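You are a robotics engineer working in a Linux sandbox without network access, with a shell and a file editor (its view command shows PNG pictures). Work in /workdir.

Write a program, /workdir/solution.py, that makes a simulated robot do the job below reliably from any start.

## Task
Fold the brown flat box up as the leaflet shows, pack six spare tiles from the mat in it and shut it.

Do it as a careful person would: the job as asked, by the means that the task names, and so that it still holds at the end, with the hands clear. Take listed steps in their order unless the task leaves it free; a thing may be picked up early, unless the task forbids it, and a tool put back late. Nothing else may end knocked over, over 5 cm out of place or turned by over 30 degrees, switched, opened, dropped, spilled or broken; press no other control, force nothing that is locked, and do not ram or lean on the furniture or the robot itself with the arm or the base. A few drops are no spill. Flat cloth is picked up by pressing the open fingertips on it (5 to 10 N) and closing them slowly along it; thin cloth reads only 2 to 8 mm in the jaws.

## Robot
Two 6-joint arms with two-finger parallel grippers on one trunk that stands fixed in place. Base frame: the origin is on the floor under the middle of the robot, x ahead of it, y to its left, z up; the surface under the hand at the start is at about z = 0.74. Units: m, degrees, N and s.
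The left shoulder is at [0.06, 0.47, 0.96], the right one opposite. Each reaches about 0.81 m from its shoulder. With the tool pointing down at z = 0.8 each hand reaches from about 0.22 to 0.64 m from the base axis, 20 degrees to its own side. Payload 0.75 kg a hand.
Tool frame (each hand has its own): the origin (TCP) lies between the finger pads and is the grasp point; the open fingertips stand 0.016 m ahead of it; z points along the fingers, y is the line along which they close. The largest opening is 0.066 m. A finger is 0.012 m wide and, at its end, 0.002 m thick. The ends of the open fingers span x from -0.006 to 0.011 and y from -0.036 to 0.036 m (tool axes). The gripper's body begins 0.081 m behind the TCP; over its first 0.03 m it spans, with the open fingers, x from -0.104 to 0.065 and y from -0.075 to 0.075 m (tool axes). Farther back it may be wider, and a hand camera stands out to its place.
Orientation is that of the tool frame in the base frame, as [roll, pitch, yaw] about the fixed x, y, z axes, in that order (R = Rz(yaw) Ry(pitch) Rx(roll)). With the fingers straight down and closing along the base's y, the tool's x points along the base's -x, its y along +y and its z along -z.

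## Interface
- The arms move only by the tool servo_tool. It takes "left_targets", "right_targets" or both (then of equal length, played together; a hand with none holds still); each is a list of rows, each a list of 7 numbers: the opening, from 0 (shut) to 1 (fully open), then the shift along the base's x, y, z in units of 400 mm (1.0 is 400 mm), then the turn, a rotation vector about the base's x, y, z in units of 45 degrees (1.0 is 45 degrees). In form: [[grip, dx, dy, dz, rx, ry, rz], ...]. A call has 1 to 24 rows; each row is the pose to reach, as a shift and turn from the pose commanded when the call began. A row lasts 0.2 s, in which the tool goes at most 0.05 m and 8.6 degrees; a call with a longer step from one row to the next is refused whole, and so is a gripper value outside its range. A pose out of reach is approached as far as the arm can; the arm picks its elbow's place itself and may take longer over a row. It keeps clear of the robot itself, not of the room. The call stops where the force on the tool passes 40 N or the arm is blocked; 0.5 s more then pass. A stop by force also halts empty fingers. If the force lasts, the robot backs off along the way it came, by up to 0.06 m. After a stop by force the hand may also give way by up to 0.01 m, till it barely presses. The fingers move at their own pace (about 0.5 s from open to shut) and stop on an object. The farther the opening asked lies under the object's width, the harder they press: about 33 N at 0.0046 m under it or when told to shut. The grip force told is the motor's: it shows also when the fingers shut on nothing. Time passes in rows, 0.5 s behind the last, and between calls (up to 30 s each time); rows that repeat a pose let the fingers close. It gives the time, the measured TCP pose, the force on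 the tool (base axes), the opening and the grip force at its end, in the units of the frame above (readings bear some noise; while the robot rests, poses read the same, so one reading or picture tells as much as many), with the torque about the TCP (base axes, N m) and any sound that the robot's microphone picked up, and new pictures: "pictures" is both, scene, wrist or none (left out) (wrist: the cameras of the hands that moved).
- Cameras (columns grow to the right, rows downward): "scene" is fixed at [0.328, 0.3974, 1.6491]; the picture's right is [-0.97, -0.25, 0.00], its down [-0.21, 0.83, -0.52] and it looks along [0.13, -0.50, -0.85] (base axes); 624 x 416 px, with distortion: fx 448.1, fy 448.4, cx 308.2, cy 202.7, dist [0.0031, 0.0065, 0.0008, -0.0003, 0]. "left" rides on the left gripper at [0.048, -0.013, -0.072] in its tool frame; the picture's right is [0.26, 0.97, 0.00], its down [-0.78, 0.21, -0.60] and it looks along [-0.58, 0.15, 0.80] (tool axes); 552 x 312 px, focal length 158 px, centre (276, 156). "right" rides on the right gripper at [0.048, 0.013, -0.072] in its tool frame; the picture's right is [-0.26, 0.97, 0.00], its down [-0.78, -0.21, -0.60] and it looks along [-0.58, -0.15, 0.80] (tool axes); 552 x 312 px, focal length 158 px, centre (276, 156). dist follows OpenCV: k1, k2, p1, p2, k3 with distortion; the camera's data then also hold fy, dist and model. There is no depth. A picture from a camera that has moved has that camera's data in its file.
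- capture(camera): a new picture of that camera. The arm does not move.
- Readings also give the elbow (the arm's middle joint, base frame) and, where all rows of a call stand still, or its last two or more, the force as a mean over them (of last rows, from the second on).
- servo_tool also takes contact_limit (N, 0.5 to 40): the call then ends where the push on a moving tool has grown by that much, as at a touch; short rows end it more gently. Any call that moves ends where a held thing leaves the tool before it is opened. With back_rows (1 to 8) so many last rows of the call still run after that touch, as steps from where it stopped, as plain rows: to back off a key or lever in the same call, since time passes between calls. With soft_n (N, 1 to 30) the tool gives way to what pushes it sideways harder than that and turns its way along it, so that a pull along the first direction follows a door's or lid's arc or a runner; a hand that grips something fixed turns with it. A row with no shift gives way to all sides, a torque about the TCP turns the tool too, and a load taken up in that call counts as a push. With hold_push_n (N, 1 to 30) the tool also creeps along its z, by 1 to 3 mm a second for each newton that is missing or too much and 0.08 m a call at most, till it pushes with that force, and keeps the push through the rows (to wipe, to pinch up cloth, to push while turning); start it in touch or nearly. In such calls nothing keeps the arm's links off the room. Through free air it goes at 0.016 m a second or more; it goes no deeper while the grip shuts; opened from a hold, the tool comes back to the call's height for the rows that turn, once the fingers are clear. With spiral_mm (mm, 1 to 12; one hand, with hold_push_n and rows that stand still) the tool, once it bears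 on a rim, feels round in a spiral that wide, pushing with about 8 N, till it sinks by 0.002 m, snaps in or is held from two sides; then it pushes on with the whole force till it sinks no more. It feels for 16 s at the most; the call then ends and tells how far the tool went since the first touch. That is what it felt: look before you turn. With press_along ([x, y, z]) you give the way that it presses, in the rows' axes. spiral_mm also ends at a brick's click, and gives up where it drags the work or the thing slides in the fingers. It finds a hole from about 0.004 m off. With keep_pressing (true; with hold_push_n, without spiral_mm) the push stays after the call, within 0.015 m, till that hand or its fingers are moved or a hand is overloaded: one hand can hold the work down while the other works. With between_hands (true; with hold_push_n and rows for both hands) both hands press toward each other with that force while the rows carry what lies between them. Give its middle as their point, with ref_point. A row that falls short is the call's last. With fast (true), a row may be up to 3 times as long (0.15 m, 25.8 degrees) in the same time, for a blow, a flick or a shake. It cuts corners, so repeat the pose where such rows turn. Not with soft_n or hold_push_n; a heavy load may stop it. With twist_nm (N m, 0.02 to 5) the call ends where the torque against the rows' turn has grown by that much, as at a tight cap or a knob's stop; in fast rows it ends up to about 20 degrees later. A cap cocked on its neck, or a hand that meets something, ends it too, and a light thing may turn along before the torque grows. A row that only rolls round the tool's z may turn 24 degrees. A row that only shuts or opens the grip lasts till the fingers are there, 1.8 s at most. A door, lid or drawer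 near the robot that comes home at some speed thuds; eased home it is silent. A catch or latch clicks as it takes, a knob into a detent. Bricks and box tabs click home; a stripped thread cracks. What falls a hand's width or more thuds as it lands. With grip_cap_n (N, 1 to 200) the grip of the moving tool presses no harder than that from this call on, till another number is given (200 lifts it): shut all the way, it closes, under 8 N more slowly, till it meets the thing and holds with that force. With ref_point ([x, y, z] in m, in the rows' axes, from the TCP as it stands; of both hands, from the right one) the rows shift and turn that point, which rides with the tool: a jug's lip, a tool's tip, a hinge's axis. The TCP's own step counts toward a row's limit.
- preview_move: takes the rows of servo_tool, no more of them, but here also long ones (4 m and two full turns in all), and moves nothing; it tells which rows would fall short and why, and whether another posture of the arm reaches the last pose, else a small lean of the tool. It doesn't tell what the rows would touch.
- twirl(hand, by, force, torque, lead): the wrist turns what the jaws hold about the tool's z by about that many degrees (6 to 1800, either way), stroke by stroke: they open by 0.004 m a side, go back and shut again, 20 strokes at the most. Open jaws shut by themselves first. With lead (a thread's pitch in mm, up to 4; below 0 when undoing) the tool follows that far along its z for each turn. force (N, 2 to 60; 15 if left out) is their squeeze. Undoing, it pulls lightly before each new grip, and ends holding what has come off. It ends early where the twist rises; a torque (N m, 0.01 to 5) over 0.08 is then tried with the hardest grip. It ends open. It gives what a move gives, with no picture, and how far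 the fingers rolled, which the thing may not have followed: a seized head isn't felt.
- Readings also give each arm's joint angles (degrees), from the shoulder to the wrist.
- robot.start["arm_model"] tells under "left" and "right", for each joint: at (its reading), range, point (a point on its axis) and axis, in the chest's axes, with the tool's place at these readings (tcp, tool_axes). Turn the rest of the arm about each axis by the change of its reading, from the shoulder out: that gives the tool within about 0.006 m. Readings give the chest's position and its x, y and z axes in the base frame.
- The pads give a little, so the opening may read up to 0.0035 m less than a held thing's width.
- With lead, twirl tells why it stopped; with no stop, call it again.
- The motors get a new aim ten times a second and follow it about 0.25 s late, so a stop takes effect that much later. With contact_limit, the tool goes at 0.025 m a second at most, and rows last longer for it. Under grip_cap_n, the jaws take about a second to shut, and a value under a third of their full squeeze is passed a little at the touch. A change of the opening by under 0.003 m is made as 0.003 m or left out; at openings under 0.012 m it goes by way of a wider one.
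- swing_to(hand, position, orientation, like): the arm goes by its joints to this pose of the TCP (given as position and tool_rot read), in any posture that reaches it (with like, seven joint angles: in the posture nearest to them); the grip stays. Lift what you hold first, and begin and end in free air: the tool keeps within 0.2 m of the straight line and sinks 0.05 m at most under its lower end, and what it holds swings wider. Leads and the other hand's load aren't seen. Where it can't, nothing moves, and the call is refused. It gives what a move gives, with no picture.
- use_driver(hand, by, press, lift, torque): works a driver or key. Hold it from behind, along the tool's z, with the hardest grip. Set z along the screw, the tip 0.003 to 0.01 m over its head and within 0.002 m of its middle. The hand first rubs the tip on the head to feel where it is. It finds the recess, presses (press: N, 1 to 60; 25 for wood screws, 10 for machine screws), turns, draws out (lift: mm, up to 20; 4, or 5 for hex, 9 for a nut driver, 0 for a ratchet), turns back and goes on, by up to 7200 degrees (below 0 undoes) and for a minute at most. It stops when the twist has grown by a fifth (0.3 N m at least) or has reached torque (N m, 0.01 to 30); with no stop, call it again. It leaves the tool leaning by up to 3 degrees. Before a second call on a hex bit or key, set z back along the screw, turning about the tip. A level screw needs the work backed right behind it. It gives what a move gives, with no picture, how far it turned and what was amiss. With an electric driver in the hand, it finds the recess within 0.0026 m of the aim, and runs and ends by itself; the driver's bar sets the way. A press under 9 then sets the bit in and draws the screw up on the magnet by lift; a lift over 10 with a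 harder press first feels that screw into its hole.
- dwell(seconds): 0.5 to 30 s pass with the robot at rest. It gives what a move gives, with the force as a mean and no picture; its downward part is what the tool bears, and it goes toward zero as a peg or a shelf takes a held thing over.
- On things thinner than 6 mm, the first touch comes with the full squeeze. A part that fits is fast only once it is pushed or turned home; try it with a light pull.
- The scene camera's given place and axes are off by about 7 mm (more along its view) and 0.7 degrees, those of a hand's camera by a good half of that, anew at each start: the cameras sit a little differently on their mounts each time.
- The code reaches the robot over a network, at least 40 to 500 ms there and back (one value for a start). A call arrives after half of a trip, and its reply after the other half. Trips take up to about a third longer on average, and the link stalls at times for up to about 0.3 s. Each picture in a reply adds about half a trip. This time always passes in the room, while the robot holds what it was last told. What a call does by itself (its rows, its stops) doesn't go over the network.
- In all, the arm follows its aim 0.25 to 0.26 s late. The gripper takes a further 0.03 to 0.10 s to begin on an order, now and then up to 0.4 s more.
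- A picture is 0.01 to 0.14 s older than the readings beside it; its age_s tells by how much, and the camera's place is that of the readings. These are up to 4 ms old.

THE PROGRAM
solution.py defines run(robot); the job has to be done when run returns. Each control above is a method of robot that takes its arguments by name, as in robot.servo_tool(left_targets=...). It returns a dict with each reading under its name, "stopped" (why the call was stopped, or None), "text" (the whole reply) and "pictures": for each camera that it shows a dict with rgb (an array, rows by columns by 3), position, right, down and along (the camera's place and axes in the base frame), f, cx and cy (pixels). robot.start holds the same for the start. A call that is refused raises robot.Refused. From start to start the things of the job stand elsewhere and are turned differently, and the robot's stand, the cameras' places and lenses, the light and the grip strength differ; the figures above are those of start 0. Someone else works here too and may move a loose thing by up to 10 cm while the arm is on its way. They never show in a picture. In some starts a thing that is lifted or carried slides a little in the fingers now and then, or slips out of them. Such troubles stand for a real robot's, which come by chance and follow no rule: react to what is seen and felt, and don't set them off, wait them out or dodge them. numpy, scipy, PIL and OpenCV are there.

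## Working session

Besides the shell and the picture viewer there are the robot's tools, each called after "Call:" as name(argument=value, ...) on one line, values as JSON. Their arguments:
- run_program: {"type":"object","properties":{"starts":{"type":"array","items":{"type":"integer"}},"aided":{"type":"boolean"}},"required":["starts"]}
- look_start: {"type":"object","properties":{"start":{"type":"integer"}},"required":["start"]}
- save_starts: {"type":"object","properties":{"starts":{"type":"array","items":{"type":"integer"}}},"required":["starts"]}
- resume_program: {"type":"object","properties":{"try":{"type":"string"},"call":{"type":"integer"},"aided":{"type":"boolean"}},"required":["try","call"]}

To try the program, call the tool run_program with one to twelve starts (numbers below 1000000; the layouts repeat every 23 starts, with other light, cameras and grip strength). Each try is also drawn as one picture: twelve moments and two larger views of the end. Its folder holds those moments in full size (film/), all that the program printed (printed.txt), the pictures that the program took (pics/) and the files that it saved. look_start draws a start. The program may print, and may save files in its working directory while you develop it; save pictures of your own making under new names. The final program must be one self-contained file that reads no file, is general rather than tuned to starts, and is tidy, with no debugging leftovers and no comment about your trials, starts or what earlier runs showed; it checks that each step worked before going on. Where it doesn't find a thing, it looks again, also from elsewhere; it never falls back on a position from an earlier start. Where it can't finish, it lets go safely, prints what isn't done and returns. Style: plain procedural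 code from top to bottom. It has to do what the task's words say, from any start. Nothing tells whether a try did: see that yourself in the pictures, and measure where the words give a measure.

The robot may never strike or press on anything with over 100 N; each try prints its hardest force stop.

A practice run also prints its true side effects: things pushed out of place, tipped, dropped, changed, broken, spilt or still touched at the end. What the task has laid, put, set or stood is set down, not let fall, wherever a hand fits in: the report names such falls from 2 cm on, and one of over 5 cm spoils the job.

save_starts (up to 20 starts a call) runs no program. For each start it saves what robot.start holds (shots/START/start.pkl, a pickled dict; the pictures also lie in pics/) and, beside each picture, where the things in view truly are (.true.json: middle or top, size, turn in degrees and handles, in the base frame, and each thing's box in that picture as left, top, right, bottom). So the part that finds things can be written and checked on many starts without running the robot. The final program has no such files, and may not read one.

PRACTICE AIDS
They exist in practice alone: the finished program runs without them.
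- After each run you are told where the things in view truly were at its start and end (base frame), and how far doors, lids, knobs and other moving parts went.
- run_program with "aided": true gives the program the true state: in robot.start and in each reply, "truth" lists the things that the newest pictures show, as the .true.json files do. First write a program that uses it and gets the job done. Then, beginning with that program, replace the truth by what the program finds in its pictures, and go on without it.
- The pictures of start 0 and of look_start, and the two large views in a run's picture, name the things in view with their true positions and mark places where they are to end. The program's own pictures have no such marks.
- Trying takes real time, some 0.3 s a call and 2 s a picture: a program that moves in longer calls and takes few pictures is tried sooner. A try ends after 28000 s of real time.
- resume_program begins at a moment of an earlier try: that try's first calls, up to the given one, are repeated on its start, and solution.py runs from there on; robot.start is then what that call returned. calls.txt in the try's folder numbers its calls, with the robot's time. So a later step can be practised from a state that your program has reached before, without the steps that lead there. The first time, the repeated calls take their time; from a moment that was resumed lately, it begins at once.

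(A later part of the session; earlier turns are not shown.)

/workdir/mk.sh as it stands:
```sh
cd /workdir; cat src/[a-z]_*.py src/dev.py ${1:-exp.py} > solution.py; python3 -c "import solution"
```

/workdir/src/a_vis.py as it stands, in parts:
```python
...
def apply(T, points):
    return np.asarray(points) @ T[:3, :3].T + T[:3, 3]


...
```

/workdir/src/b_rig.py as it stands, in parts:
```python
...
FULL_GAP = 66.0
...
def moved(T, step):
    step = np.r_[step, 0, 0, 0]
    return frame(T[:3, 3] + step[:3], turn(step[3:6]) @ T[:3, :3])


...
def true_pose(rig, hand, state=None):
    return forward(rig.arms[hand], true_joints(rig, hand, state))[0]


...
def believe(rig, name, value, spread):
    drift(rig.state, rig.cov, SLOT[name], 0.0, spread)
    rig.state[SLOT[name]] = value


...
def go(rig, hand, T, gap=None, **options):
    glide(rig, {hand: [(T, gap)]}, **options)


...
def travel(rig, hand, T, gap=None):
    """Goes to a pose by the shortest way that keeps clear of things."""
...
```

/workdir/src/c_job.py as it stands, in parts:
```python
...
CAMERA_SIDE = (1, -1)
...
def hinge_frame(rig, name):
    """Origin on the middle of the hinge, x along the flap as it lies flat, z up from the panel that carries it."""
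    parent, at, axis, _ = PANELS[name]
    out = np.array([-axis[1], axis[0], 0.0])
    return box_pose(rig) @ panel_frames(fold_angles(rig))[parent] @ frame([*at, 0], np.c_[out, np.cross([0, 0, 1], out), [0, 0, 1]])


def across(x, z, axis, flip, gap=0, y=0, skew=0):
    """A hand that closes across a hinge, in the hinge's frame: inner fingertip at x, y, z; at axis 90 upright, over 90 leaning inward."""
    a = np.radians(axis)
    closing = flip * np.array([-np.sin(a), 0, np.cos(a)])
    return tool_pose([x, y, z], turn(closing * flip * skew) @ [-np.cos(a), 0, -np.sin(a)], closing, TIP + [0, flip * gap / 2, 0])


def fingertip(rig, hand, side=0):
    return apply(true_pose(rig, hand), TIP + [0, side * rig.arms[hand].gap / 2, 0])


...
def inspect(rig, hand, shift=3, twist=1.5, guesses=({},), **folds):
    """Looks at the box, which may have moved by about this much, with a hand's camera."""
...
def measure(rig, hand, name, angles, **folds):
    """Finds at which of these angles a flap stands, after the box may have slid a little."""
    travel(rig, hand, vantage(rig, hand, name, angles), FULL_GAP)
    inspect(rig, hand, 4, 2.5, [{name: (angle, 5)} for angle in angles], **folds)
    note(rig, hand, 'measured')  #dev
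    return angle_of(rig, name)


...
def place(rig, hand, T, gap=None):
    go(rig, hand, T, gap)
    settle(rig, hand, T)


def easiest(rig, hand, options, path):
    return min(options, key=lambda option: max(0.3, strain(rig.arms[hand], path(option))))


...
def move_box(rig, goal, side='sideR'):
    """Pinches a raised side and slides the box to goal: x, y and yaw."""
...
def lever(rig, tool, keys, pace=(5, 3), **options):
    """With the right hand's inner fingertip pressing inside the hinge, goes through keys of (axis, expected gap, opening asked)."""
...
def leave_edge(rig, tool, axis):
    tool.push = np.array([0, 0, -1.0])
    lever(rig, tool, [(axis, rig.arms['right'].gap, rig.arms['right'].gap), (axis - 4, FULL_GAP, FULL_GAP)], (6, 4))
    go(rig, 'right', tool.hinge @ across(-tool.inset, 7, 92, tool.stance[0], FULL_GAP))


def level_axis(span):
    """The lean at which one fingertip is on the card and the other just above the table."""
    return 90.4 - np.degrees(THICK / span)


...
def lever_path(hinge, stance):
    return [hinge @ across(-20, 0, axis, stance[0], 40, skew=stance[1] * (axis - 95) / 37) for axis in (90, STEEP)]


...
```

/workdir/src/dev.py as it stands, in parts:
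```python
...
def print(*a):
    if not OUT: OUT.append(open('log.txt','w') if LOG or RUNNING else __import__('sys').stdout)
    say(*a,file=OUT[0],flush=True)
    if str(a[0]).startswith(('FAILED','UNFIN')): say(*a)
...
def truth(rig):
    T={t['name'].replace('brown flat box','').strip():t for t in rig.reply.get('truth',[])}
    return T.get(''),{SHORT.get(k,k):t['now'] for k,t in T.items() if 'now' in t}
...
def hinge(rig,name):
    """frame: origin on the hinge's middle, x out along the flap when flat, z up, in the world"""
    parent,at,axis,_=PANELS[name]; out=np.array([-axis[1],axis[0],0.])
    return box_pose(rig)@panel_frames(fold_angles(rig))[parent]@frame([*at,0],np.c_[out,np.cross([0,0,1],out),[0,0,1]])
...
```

Call:
resume_program(try="072_start31", call=26, aided=true)

```text
start 31: the program ran to its end; ended at 254 s after 134 calls; force stops 0; side effects: none; picture: runs/073_start31/film.png
truly, at the start (base frame, m): brown flat box middle [0.433, -0.313, 0.741], turned -142.0 degrees; spare tile middle [0.366, 0.091, 0.757], turned 16.0 degrees; brown flat box inside top [0.434, -0.314, 0.743], turned -142.0 degrees; spare tile middle [0.386, 0.008, 0.757], turned 18.0 degrees; spare tile middle [0.468, 0.028, 0.757], turned 8.0 degrees; spare tile middle [0.428, 0.193, 0.757], turned 9.0 degrees; spare tile middle [0.346, 0.174, 0.757], turned 11.0 degrees; spare tile middle [0.448, 0.111, 0.757], turned 21.0 degrees; brown flat box wall top middle [0.359, -0.218, 0.741], turned to -0.0 degrees (shut 90.0, open 0.0); brown flat box inner wall middle [0.344, -0.199, 0.741], turned to 0.0 degrees (shut 90.0, open 0.0); brown flat box front wall middle [0.374, -0.237, 0.741], turned to -0.0 degrees (shut 90.0, open 0.0); mat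 middle [0.407, 0.101, 0.744], turned 14.0 degrees; brown flat box left front ear middle [0.47, -0.16, 0.741], turned to -0.0 degrees (shut 90.0, open 0.0); brown flat box right front ear middle [0.276, -0.312, 0.741], turned to -0.0 degrees (shut 90.0, open 0.0); brown flat box left side middle [0.53, -0.237, 0.741], turned to 0.0 degrees (shut 90.0, open 0.0); brown flat box right side middle [0.336, -0.389, 0.741], turned to 0.0 degrees (shut 90.0, open 0.0)
truly, at the end (base frame, m): brown flat box middle [0.441, -0.215, 0.742], turned -146.0 degrees; spare tile middle [0.366, 0.094, 0.757], turned 16.0 degrees; brown flat box inside top [0.442, -0.216, 0.743], turned -146.0 degrees; spare tile middle [0.386, 0.012, 0.757], turned 18.0 degrees; spare tile middle [0.468, 0.032, 0.757], turned 8.0 degrees; spare tile middle [0.428, 0.197, 0.757], turned 9.0 degrees; spare tile middle [0.346, 0.177, 0.757], turned 11.0 degrees; spare tile middle [0.448, 0.114, 0.757], turned 21.0 degrees; brown flat box right side middle [0.338, -0.283, 0.742], turned to 0.0 degrees (shut 90.0, open 0.0); brown flat box right back ear middle [0.392, -0.362, 0.742], turned to 0.1 degrees (shut 90.0, open 0.0); brown flat box right front ear middle [0.284, -0.202, 0.742], turned to 0.1 degrees (shut 90.0, open 0.0); brown flat box back wall middle [0.494, -0.294, 0.741], turned to -0.0 degrees (shut 90.0, open 0.0); brown flat box front wall middle [0.388, -0.135, 0.742], turned to 0.1 degrees (shut 90.0, open 0.0); brown flat box wall top middle [0.374, -0.114, 0.742], turned to 0.1 degrees (shut 90.0, open 0.0); brown flat box right lid wing middle [0.452, -0.435, 0.742], turned to 0.0 degrees (shut 90.0, open 0.0); brown flat box inner wall middle [0.36, -0.094, 0.742], turned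 to 0.1 degrees (shut 90.0, open 0.0)
truly, parts that move: brown flat box wall top turns from 90 (shut) to 0 (open) degrees: -0 at the start, -0 to 0.1 on the way, 0.1 at the end; brown flat box inner wall turns from 90 (shut) to 0 (open) degrees: 0 at the start, 0 to 0.1 on the way, 0.1 at the end; brown flat box front wall turns from 90 (shut) to 0 (open) degrees: -0 at the start, -0 to 0.1 on the way, 0.1 at the end; brown flat box left front ear turns from 90 (shut) to 0 (open) degrees: -0 at the start, -0 to -0 on the way, 0 at the end; brown flat box right front ear turns from 90 (shut) to 0 (open) degrees: -0 at the start, -0 to 0.1 on the way, 0.1 at the end; brown flat box left side turns from 90 (shut) to 0 (open) degrees: 0 at the start, 0 to 0 on the way, 0 at the end; brown flat box right side turns from 90 (shut) to 0 (open) degrees: 0 at the start, 0 to 10.8 on the way, 0 at the end; brown flat box back wall turns from 90 (shut) to 0 (open) degrees: -0 at the start, -0 to -0 on the way, -0 at the end
```

```bash
cd /workdir; cat $(ls -d runs/* | tail -1)/log.txt | cut -c1-520
```

```text
8 15 0 0 [0.0 g61.2/0 ax88.5 zi1.8 zo0.2 F11,20][0.0 g51.3/9 ax88.1 zi1.9 zo0.1 F9,19][0.4 g51.3/9 ax88.4 zi1.8 zo0.4 F13,22]
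     [2.5 g50.9/9 ax90.1 zi1.7 zo1.7 F12,17][5.3 g50.9/8 ax92.3 zi1.7 zo3.8 F12,17][7.4 g50.9/8 ax94.0 zi2.1 zo5.7 F11,18][9.9 g50.9/8 ax96.1 zi2.2 zo7.7 F10,16] dwell[10.0 g50.9/8 ax96.2 zi2.2 zo7.7 F9,15]
12 20 0 0 [0.0 g59.3/0 ax87.8 zi1.7 zo-0.5 F7,20][0.4 g53.6/10 ax87.9 zi2.1 zo0.1 F8,25][0.5 g53.6/10 ax88.0 zi2.0 zo0.2 F9,24]
     [2.8 g53.6/10 ax89.7 zi2.0 zo1.7 F8,18][5.7 g53.6/10 ax92.0 zi2.0 zo3.9 F6,17][7.8 g53.2/10 ax93.7 zi2.0 zo5.4 F6,17][10.6 g53.2/9 ax95.8 zi2.1 zo7.4 F9,18] dwell[10.8 g53.2/9 ax96.0 zi2.1 zo7.6 F8,18]
12 20 0 -1.2 [0.1 g59.7/0 ax87.3 zi2.1 zo-0.7 F7,19][0.2 g52.1/10 ax87.0 zi1.7 zo-1.0 F7,26][0.6 g52.1/10 ax87.3 zi1.7 zo-0.7 F11,22]
     [3.3 g52.1/10 ax89.4 zi1.8 zo1.2 F10,24][5.7 g51.7/10 ax91.4 zi2.1 zo3.3 F9,18][7.8 g51.7/10 ax93.0 zi2.0 zo4.7 F8,17][10.4 g51.7/10 ax95.2 zi2.0 zo6.7 F10,21] dwell[10.4 g51.7/10 ax95.2 zi2.0 zo6.7 F10,21]
12 20 0 1.2 [0.0 g59.3/0 ax88.9 zi1.8 zo0.7 F6,19][0.1 g54.3/10 ax89.3 zi1.8 zo1.2 F8,22][0.1 g54.3/10 ax89.4 zi1.8 zo1.2 F8,21]
     [2.2 g53.6/10 ax91.3 zi1.8 zo3.0 F7,19][4.6 g53.6/10 ax93.2 zi1.9 zo4.9 F7,19][7.3 g53.2/10 ax95.3 zi2.1 zo7.1 F6,22][9.5 g53.2/10 ax97.0 zi1.9 zo8.4 F7,19] dwell[9.7 g53.2/10 ax97.2 zi2.0 zo8.6 F8,21]
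16 24 0 0 [0.0 g60.4/0 ax87.8 zi2.1 zo-0.2 F4,19][0.4 g54.3/16 ax88.0 zi1.9 zo0.0 F9,27][0.7 g54.0/16 ax88.3 zi1.9 zo0.3 F7,21]
     [3.1 g54.0/16 ax90.1 zi2.3 zo2.4 F8,21][5.7 g54.0/15 ax92.1 zi2.0 zo3.9 F10,23][8.4 g54.0/15 ax94.1 zi1.9 zo5.8 F8,23][10.6 g53.6/14 ax95.9 zi2.0 zo7.5 F6,19] dwell[10.8 g53.6/14 ax96.0 zi2.0 zo7.6 F7,22]
16 24 -6 0 [0.0 g58.9/0 ax87.9 zi1.5 zo-0.6 F9,24][0.2 g50.2/10 ax87.9 zi1.7 zo-0.2 F9,22][-0.0 g44.8/5 ax87.2 zi1.8 zo-0.4 F10,16]
     [1.9 g44.5/3 ax89.0 zi1.6 zo0.8 F11,19][4.2 g44.5/3 ax91.2 zi1.7 zo2.6 F13,22][6.1 g44.5/3 ax92.9 zi1.9 zo4.1 F13,20][8.4 g44.1/3 ax95.1 zi1.8 zo5.7 F11,20][10.5 g44.1/3 ax97.1 zi1.6 zo7.1 F12,21] dwell[10.5 g44.1/3 ax97.1 zi1.7 zo7.2 F11,21]
8 15 0 -1.2 [0.0 g61.2/1 ax87.2 zi1.9 zo-1.1 F10,21][0.3 g50.2/5 ax87.0 zi1.9 zo-0.7 F6,12][0.6 g50.2/5 ax87.3 zi1.8 zo-0.6 F9,17]
     [2.7 g49.8/9 ax89.1 zi1.9 zo1.1 F10,18][4.9 g49.8/9 ax90.9 zi1.8 zo2.6 F9,15][7.1 g49.8/9 ax92.7 zi1.9 zo4.2 F10,17][9.4 g49.4/8 ax94.7 zi2.1 zo6.1 F8,16] dwell[9.5 g49.4/8 ax94.7 zi2.1 zo6.1 F8,14]
MARK 160 end
```

```bash
cd /workdir; cat > exp.py <<'E'
RESUME=('072_start31',26)
def experiment(rig):
    arm=rig.arms['right']
    for name,length,cap,press in (('sideR',43.5,8,18),('rim',47.8,8,18),('wingR',33.1,8,18),('tuck',34.2,8,18),('sideL',43.5,8,18)):
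      try:
        if name=='tuck': move_box(rig,(390,-200,212))
        stance=easiest(rig,'right',[(f,k) for k in (0,20,-20) for f in CAMERA_SIDE],lambda s: lever_path(hinge_frame(rig,name),s))
        pose=lambda inset,z,axis=90: hinge_frame(rig,name)@across(-inset,z,axis,stance[0],FULL_GAP)
        inset=min(20,58-length); level=level_axis(inset+length); span=inset+length
        travel(rig,'right',pose(inset,60,level),FULL_GAP); inspect(rig,'right',5,3)
        place(rig,'right',pose(inset,20,level)); inspect(rig,'right',1,.5); place(rig,'right',pose(inset,7,level))
        tool=SimpleNamespace(hinge=hinge_frame(rig,name),stance=stance,inset=inset,push=np.array([0,0,-10.]),press=press)
        H=np.linalg.inv(tool.hinge)
        def st():
            T=H@true_pose(rig,'right'); i=apply(H,fingertip(rig,'right',stance[0])); a=truth(rig)[1]
            f=arm.force@tool.hinge[:3,:3]
            return '[%.0f%s g%.0f/%.0f ax%.0f F%.0f,%.0f]'%(a.get(name,-99),'+%.0f'%a.get('inner',-99) if name=='rim' else '',arm.gap,rig.reply['right_grasp_force'],np.degrees(np.arctan2(-T[2,2],-T[0,2])),f[0],f[2])
        out=''
        lever(rig,tool,[(level,66,66)],grip_cap_n=cap); lever(rig,tool,[(level,span+4,span+2)])
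        lever(rig,tool,[(level,span,span-4),(level,span,span-10)]); out+=st()
        for k in range(1,20):
            axis=min(134,level+4*k); g=arm.gap
            lever(rig,tool,[(axis,g,g-6)]); out+=st()
            if arm.gap<3 or (axis==134 and g-arm.gap<1): break
        print(name,out)
        leave_edge(rig,tool,axis); go(rig,'right',pose(inset,55)); believe(rig,name,10,10); measure(rig,'right',name,range(0,100,11))
      except Unfinished as e:
        print(name,out,e); go(rig,'right',moved(true_pose(rig,'right'),[0,0,40]),FULL_GAP)
E
sh mk.sh
```

```text
(no output)
```

Call:
resume_program(try="072_start31", call=26, aided=true)

```text
start 31: the program ran to its end; ended at 226 s after 108 calls; force stops 1, the hardest at 40 N; side effects: none; picture: runs/074_start31/film.png
truly, at the start (base frame, m): brown flat box middle [0.433, -0.313, 0.741], turned -142.0 degrees; spare tile middle [0.366, 0.091, 0.757], turned 16.0 degrees; brown flat box inside top [0.434, -0.314, 0.743], turned -142.0 degrees; spare tile middle [0.386, 0.008, 0.757], turned 18.0 degrees; spare tile middle [0.468, 0.028, 0.757], turned 8.0 degrees; spare tile middle [0.428, 0.193, 0.757], turned 9.0 degrees; spare tile middle [0.346, 0.174, 0.757], turned 11.0 degrees; spare tile middle [0.448, 0.111, 0.757], turned 21.0 degrees; brown flat box wall top middle [0.359, -0.218, 0.741], turned to -0.0 degrees (shut 90.0, open 0.0); brown flat box inner wall middle [0.344, -0.199, 0.741], turned to 0.0 degrees (shut 90.0, open 0.0); brown flat box front wall middle [0.374, -0.237, 0.741], turned to -0.0 degrees (shut 90.0, open 0.0); mat middle [0.407, 0.101, 0.744], turned 14.0 degrees; brown flat box left front ear middle [0.47, -0.16, 0.741], turned to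 -0.0 degrees (shut 90.0, open 0.0); brown flat box right front ear middle [0.276, -0.312, 0.741], turned to -0.0 degrees (shut 90.0, open 0.0); brown flat box left side middle [0.53, -0.237, 0.741], turned to 0.0 degrees (shut 90.0, open 0.0); brown flat box right side middle [0.336, -0.389, 0.741], turned to 0.0 degrees (shut 90.0, open 0.0)
truly, at the end (base frame, m): brown flat box middle [0.438, -0.218, 0.742], turned -146.0 degrees; spare tile middle [0.366, 0.095, 0.757], turned 15.0 degrees; brown flat box inside top [0.439, -0.22, 0.743], turned -146.0 degrees; spare tile middle [0.385, 0.012, 0.757], turned 17.0 degrees; spare tile middle [0.467, 0.032, 0.757], turned 7.0 degrees; spare tile middle [0.428, 0.197, 0.757], turned 8.0 degrees; spare tile middle [0.346, 0.178, 0.757], turned 10.0 degrees; spare tile middle [0.447, 0.114, 0.757], turned 20.0 degrees; brown flat box left side middle [0.541, -0.15, 0.742], turned to 0.0 degrees (shut 90.0, open 0.0); brown flat box left front ear middle [0.487, -0.069, 0.742], turned to 0.0 degrees (shut 90.0, open 0.0); brown flat box front wall middle [0.385, -0.139, 0.742], turned to -0.0 degrees (shut 90.0, open 0.0); brown flat box wall top middle [0.371, -0.118, 0.742], turned to 0.3 degrees (shut 90.0, open 0.0); brown flat box inner wall middle [0.358, -0.097, 0.742], turned to -0.1 degrees (shut 90.0, open 0.0); brown flat box left back ear middle [0.593, -0.23, 0.742], turned to 0.1 degrees (shut 90.0, open 0.0); brown flat box back wall middle [0.491, -0.298, 0.741], turned to 0.0 degrees (shut 90.0, open 0.0); brown flat box right side middle [0.336, -0.286, 0.742], turned to 0.1 degrees (shut 90.0, open 0.0)
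truly, parts that move: brown flat box wall top turns from 90 (shut) to 0 (open) degrees: -0 at the start, -0 to 11 on the way, 0.3 at the end; brown flat box inner wall turns from 90 (shut) to 0 (open) degrees: 0 at the start, -0.1 to 9.8 on the way, -0.1 at the end; brown flat box front wall turns from 90 (shut) to 0 (open) degrees: -0 at the start, -0 to 0.2 on the way, -0 at the end; brown flat box left front ear turns from 90 (shut) to 0 (open) degrees: -0 at the start, -0 to -0 on the way, 0 at the end; brown flat box right front ear turns from 90 (shut) to 0 (open) degrees: -0 at the start, -0 to -0 on the way, 0 at the end; brown flat box left side turns from 90 (shut) to 0 (open) degrees: 0 at the start, 0 to 0 on the way, 0 at the end; brown flat box right side turns from 90 (shut) to 0 (open) degrees: 0 at the start, 0 to 11 on the way, 0.1 at the end; brown flat box back wall turns from 90 (shut) to 0 (open) degrees: 0 at the start, 0 to 0 on the way, 0 at the end
```

```bash
cd /workdir; cat $(ls -d runs/* | tail -1)/log.txt | grep -v SEE | cut -c1-560
```

```text
sideR [1 g58/8 ax88 F7,22][6 g58/8 ax92 F7,20][11 g58/7 ax95 F4,18][0 g52/0 ax99 F2,16][0 g46/0 ax103 F2,15][0 g41/0 ax107 F5,19][0 g35/0 ax111 F3,15][0 g29/0 ax115 F5,17][0 g24/0 ax120 F8,18][0 g18/0 ax124 F9,22][0 g13/0 ax128 F9,20][0 g5/0 ax132 F9,15][0 g0/14 ax134 F10,16]
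  call 54 stopped in row 4 (right hand): the force on the tool passed its limit at 40 N (the readings are from after the stop); the commanded pose is now the measured one
sideR [1 g58/8 ax88 F7,22][6 g58/8 ax92 F7,20][11 g58/7 ax95 F4,18][0 g52/0 ax99 F2,16][0 g46/0 ax103 F2,15][0 g41/0 ax107 F5,19][0 g35/0 ax111 F3,15][0 g29/0 ax115 F5,17][0 g24/0 ax120 F8,18][0 g18/0 ax124 F9,22][0 g13/0 ax128 F9,20][0 g5/0 ax132 F9,15][0 g0/14 ax134 F10,16] a move was cut short: stopped in row 4 (right hand): the force on the tool passed its limit at 40 N (the readings are from after the stop); the commanded pose is now the measured one
rim [0+0 g58/9 ax88 F0,16][3+2 g58/8 ax91 F-1,18][6+5 g58/8 ax95 F2,16][8+8 g57/6 ax99 F3,16][11+10 g57/6 ax103 F1,16][0+-0 g52/0 ax107 F-0,14][0+-0 g45/0 ax111 F-2,14][0+-0 g38/0 ax115 F-0,12][0+-0 g34/0 ax119 F0,17][0+-0 g29/0 ax123 F0,17][0+-0 g22/0 ax127 F-1,19][0+-0 g18/0 ax131 F2,20][0+-0 g14/0 ax134 F2,23][0+-0 g5/0 ax134 F1,16][0+-0 g0/9 ax134 F3,16]
88 t146 measured F [-2 -1 -2] gap 66.1/0 tip [  90 -204   68]  box[0 3]+0 t0
wingR [0 g50/8 ax88 F7,22][6 g50/8 ax92 F11,22][12 g50/7 ax96 F11,21][0 g43/0 ax100 F5,16][0 g35/0 ax104 F6,18][0 g30/0 ax108 F9,19][0 g23/0 ax112 F8,19][0 g18/0 ax116 F9,19][0 g12/0 ax120 F10,21][0 g9/0 ax124 F11,21][0 g0/0 ax128 F10,19]
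116 t196 measured F [ 3 -1  0] gap 65.4/0 tip [221 157  68] wingR=0(-5) box[-4  1]+1 t0
   NOFIT 126 (92, 0.23837500062462672)
   NOFIT 127 (93, 0.36680356641566475)
tuck [0 g50/8 ax88 F7,22][6 g50/8 ax92 F11,22][12 g50/7 ax96 F11,21][0 g43/0 ax100 F5,16][0 g35/0 ax104 F6,18][0 g30/0 ax108 F9,19][0 g23/0 ax112 F8,19][0 g18/0 ax116 F9,19][0 g12/0 ax120 F10,21][0 g9/0 ax124 F11,21][0 g0/0 ax128 F10,19] the box was lost from sight
   NOFIT 132 (61, 0.4498608564539852)
   NOFIT 133 (62, 0.44455805475455956)
sideL [0 g50/8 ax88 F7,22][6 g50/8 ax92 F11,22][12 g50/7 ax96 F11,21][0 g43/0 ax100 F5,16][0 g35/0 ax104 F6,18][0 g30/0 ax108 F9,19][0 g23/0 ax112 F8,19][0 g18/0 ax116 F9,19][0 g12/0 ax120 F10,21][0 g9/0 ax124 F11,21][0 g0/0 ax128 F10,19] the box was lost from sight
MARK 134 end
```

```bash
cd /workdir; sed -n '/^108 /,/^167 /p' runs/072_start42/printed.txt | grep  "lean\|shut\|tipped" | cut -c1-90; for s in 24 28 42; do grep "tipped" runs/072_start$s/printed.txt | head -12| awk '{$2="";print}' | cut -c1-85; echo; done
```

```text
109 t174 tipped F [14  2 24] gap 49.8/6 tip [110   0  12] sideR=24(10) box[ 5 12]+0 t0
113 t180 shut F [ 6  2 16] gap 47.9/0 tip [115   1   4] sideR=6(10) box[ 5 13]+0 t0
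114 t182 lean F [ 7  0 10] gap 39.9/6 tip [106   0   8] sideR=15(10) box[15 17]+0 t0
115 t184 lean F [11  1 20] gap 39.9/8 tip [103   0  13] sideR=25(10) box[15 17]+0 t0
116 t186 lean F [13  1 23] gap 39.7/8 tip [100   0  17] sideR=36(10) box[16 17]+0 t0
117 t187 lean F [11  2 22] gap 39.7/8 tip [97  0 20] sideR=46(10) box[16 17]+0 t0
134 t214 shut F [ 7  3 23] gap 54.8/7 tip [113   2   4]  box[-1 10]+1 t0
135 t215 lean F [11  3 23] gap 52.5/7 tip [111   1  10] sideR=37(22) box[-1 10]+1 t0
136 t217 lean F [11  1 23] gap 48.5/6 tip [108   0  14] sideR=53(22) box[-1 11]+1 t0
137 t219 lean F [10 -1 23] gap 43.3/8 tip [105  -1  18] sideR=70(22) box[-1 11]+1 t0
138 t221 lean F [10 -1 24] gap 38.2/6 tip [99 -3 20] sideR=87(22) box[-1 11]+1 t0
140 t224 lean F [ 6 -1 21] gap 25.2/0 tip [96  0 15] sideR=105(22) box[ 1 11]+1 t0
141 t225 lean F [11  1 19] gap 11.1/0 tip [92  0 11] sideR=123(22) box[ 1 11]+1 t0
142 t226 lean F [15  2 25] gap 4.2/8 tip [89  0  8] sideR=136(22) bearR=-3(0) fearR=-3(0) 
143 t227 lean F [15  2 25] gap 4.2/9 tip [88  0  8]  box[ 3 12]+1 t0
156 t246 shut F [ 2  0 16] gap 25.4/0 tip [96  2  4] sideR=77(74) box[-2 11]+0 t0
157 t248 lean F [11  3 21] gap 17.8/7 tip [92  1  6] sideR=107(74) box[-2 11]+0 t0
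158 t250 lean F [14  3 24] gap 13.4/7 tip [88  1  8] sideR=134(74) box[-2 11]+0 t0
159 t252 lean F [15  2 24] gap 12.0/8 tip [86  1 10] bearR=-4(0) fearR=-4(0) box[-1 11]+0 
160 t254 lean F [13  2 24] gap 9.5/8 tip [85  1 10] bearR=-8(0) fearR=-8(0) box[-1 11]+0 t
161 t255 lean F [15  2 25] gap 9.2/6 tip [85  1 10] bearR=-10(0) fearR=-10(0) box[-1 11]+0
31  tipped F [ 9 8 25] gap 53.9/12 tip [111 3 11] sideR=26(10) box[ 2 -3]+0 t0
126  tipped F [-9 -2 28] gap 39.3/0 tip [-103 -1 10] sideL=4(10) box[-13 -8]-1 t0
143  tipped F [-14 -1 25] gap 50.5/12 tip [-108 1 12] sideL=30(10) box[-6 -6]-1 t0
315  tipped F [ 3 -9 29] gap 56.1/14 tip [ 2 -132 12] inner=13(0) rim=13(10) box[ 1 -
316  tipped F [ 5 -3 25] gap 44.2/0 tip [ 2 -126 15] rim=0(10) inner=3(0) box[ 2 -7]+
335  tipped F [ 1 -10 25] gap 55.5/13 tip [ 3 -131 11] inner=17(1) rim=11(10) box[-1 
336  tipped F [ 4 -6 24] gap 48.1/8 tip [ 3 -130 16] inner=30(1) rim=15(10) box[ 0 -7
359  tipped F [ -5 -10 24] gap 48.4/7 tip [ 3 -131 10] inner=32(7) rim=11(10) box[ 0 
360  tipped F [ 2 -6 24] gap 45.3/5 tip [ 3 -127 16] inner=49(7) rim=14(10) box[ 0 -7
387  tipped F [ -2 -12 24] gap 44.1/5 tip [ 3 -127 10] inner=45(18) rim=8(10) box[ 3 
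388  tipped F [ 7 -4 25] gap 40.0/3 tip [ 3 -123 14] inner=61(18) rim=12(10) box[ 3 -
413  tipped F [ -4 -11 23] gap 37.9/0 tip [ 3 -123 8] inner=57(27) rim=14(10) box[ 1 

44  tipped F [ 9 -8 27] gap 54.2/16 tip [114 -2 12] sideR=27(10) box[1 6]-1 t0
137  tipped F [-14 0 26] gap 50.4/15 tip [-109 1 12] sideL=25(10) box[-8 1]+0 t0
293  tipped F [ -2 -10 28] gap 51.2/15 tip [ 2 -130 11] inner=12(0) rim=12(10) box[ 3
294  tipped F [ 1 -7 25] gap 45.6/8 tip [ 2 -129 16] inner=19(0) rim=18(10) box[ 3 -5
320  tipped F [ -2 -12 29] gap 49.0/10 tip [ 3 -131 10] inner=15(1) rim=16(10) box[ 4
321  tipped F [ 3 -7 27] gap 46.7/6 tip [ 3 -128 16] inner=26(1) rim=23(10) box[ 4 -3
346  tipped F [ -4 -10 23] gap 47.0/11 tip [ 2 -129 10] inner=22(8) rim=18(10) box[ 4
347  tipped F [ 2 -7 25] gap 43.9/6 tip [ 2 -127 15] inner=33(8) rim=24(10) box[ 4 -4
389  tipped F [ -4 -12 26] gap 43.9/8 tip [ 4 -127 9] inner=31(15) rim=20(11) box[ 4 
390  tipped F [ 6 -4 27] gap 41.0/3 tip [ 4 -123 15] inner=44(15) rim=27(11) box[ 4 -
446  tipped F [ -6 -12 26] gap 37.3/0 tip [ 2 -123 8] inner=42(22) rim=29(10) box[1 0
447  tipped F [ 3 -5 26] gap 37.3/0 tip [ 2 -121 13] inner=47(22) rim=37(10) box[1 0]

44  tipped F [10 1 22] gap 41.4/0 tip [109 0 10] box[ 3 11]+0 t0
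58  tipped F [ 8 0 19] gap 42.0/0 tip [106 0 10] box[ 8 13]+1 t0
109  tipped F [14 2 24] gap 49.8/6 tip [110 0 12] sideR=24(10) box[ 5 12]+0 t0
194  tipped F [-17 -2 28] gap 47.9/6 tip [-106 1 12] sideL=22(10) box[-13 5]+0 t0
388  tipped F [ -3 -12 24] gap 51.0/8 tip [ 3 -129 11] inner=11(0) rim=12(10) box[ 7 
389  tipped F [ 0 -4 25] gap 40.1/0 tip [ 2 -124 14] rim=0(10) box[ 9 -7]+2 t0
406  tipped F [ -5 -11 24] gap 52.1/10 tip [ 2 -127 10] inner=12(-1) rim=12(10) box[ 
407  tipped F [ 5 -3 25] gap 41.2/0 tip [ 2 -122 15] rim=1(10) box[ 9 -8]+2 t0
423  tipped F [ -4 -11 26] gap 50.4/8 tip [ 3 -129 11] inner=12(-1) rim=12(10) box[ 7
424  tipped F [ 5 -5 28] gap 47.9/8 tip [ 2 -126 16] inner=17(-1) rim=24(10) box[ 8 -
451  tipped F [-2 -8 25] gap 50.2/9 tip [ 2 -128 10] inner=12(6) rim=20(10) box[ 8 -4
452  tipped F [ 7 -4 26] gap 47.7/6 tip [ 3 -125 16] inner=18(6) rim=31(10) box[ 8 -4
```

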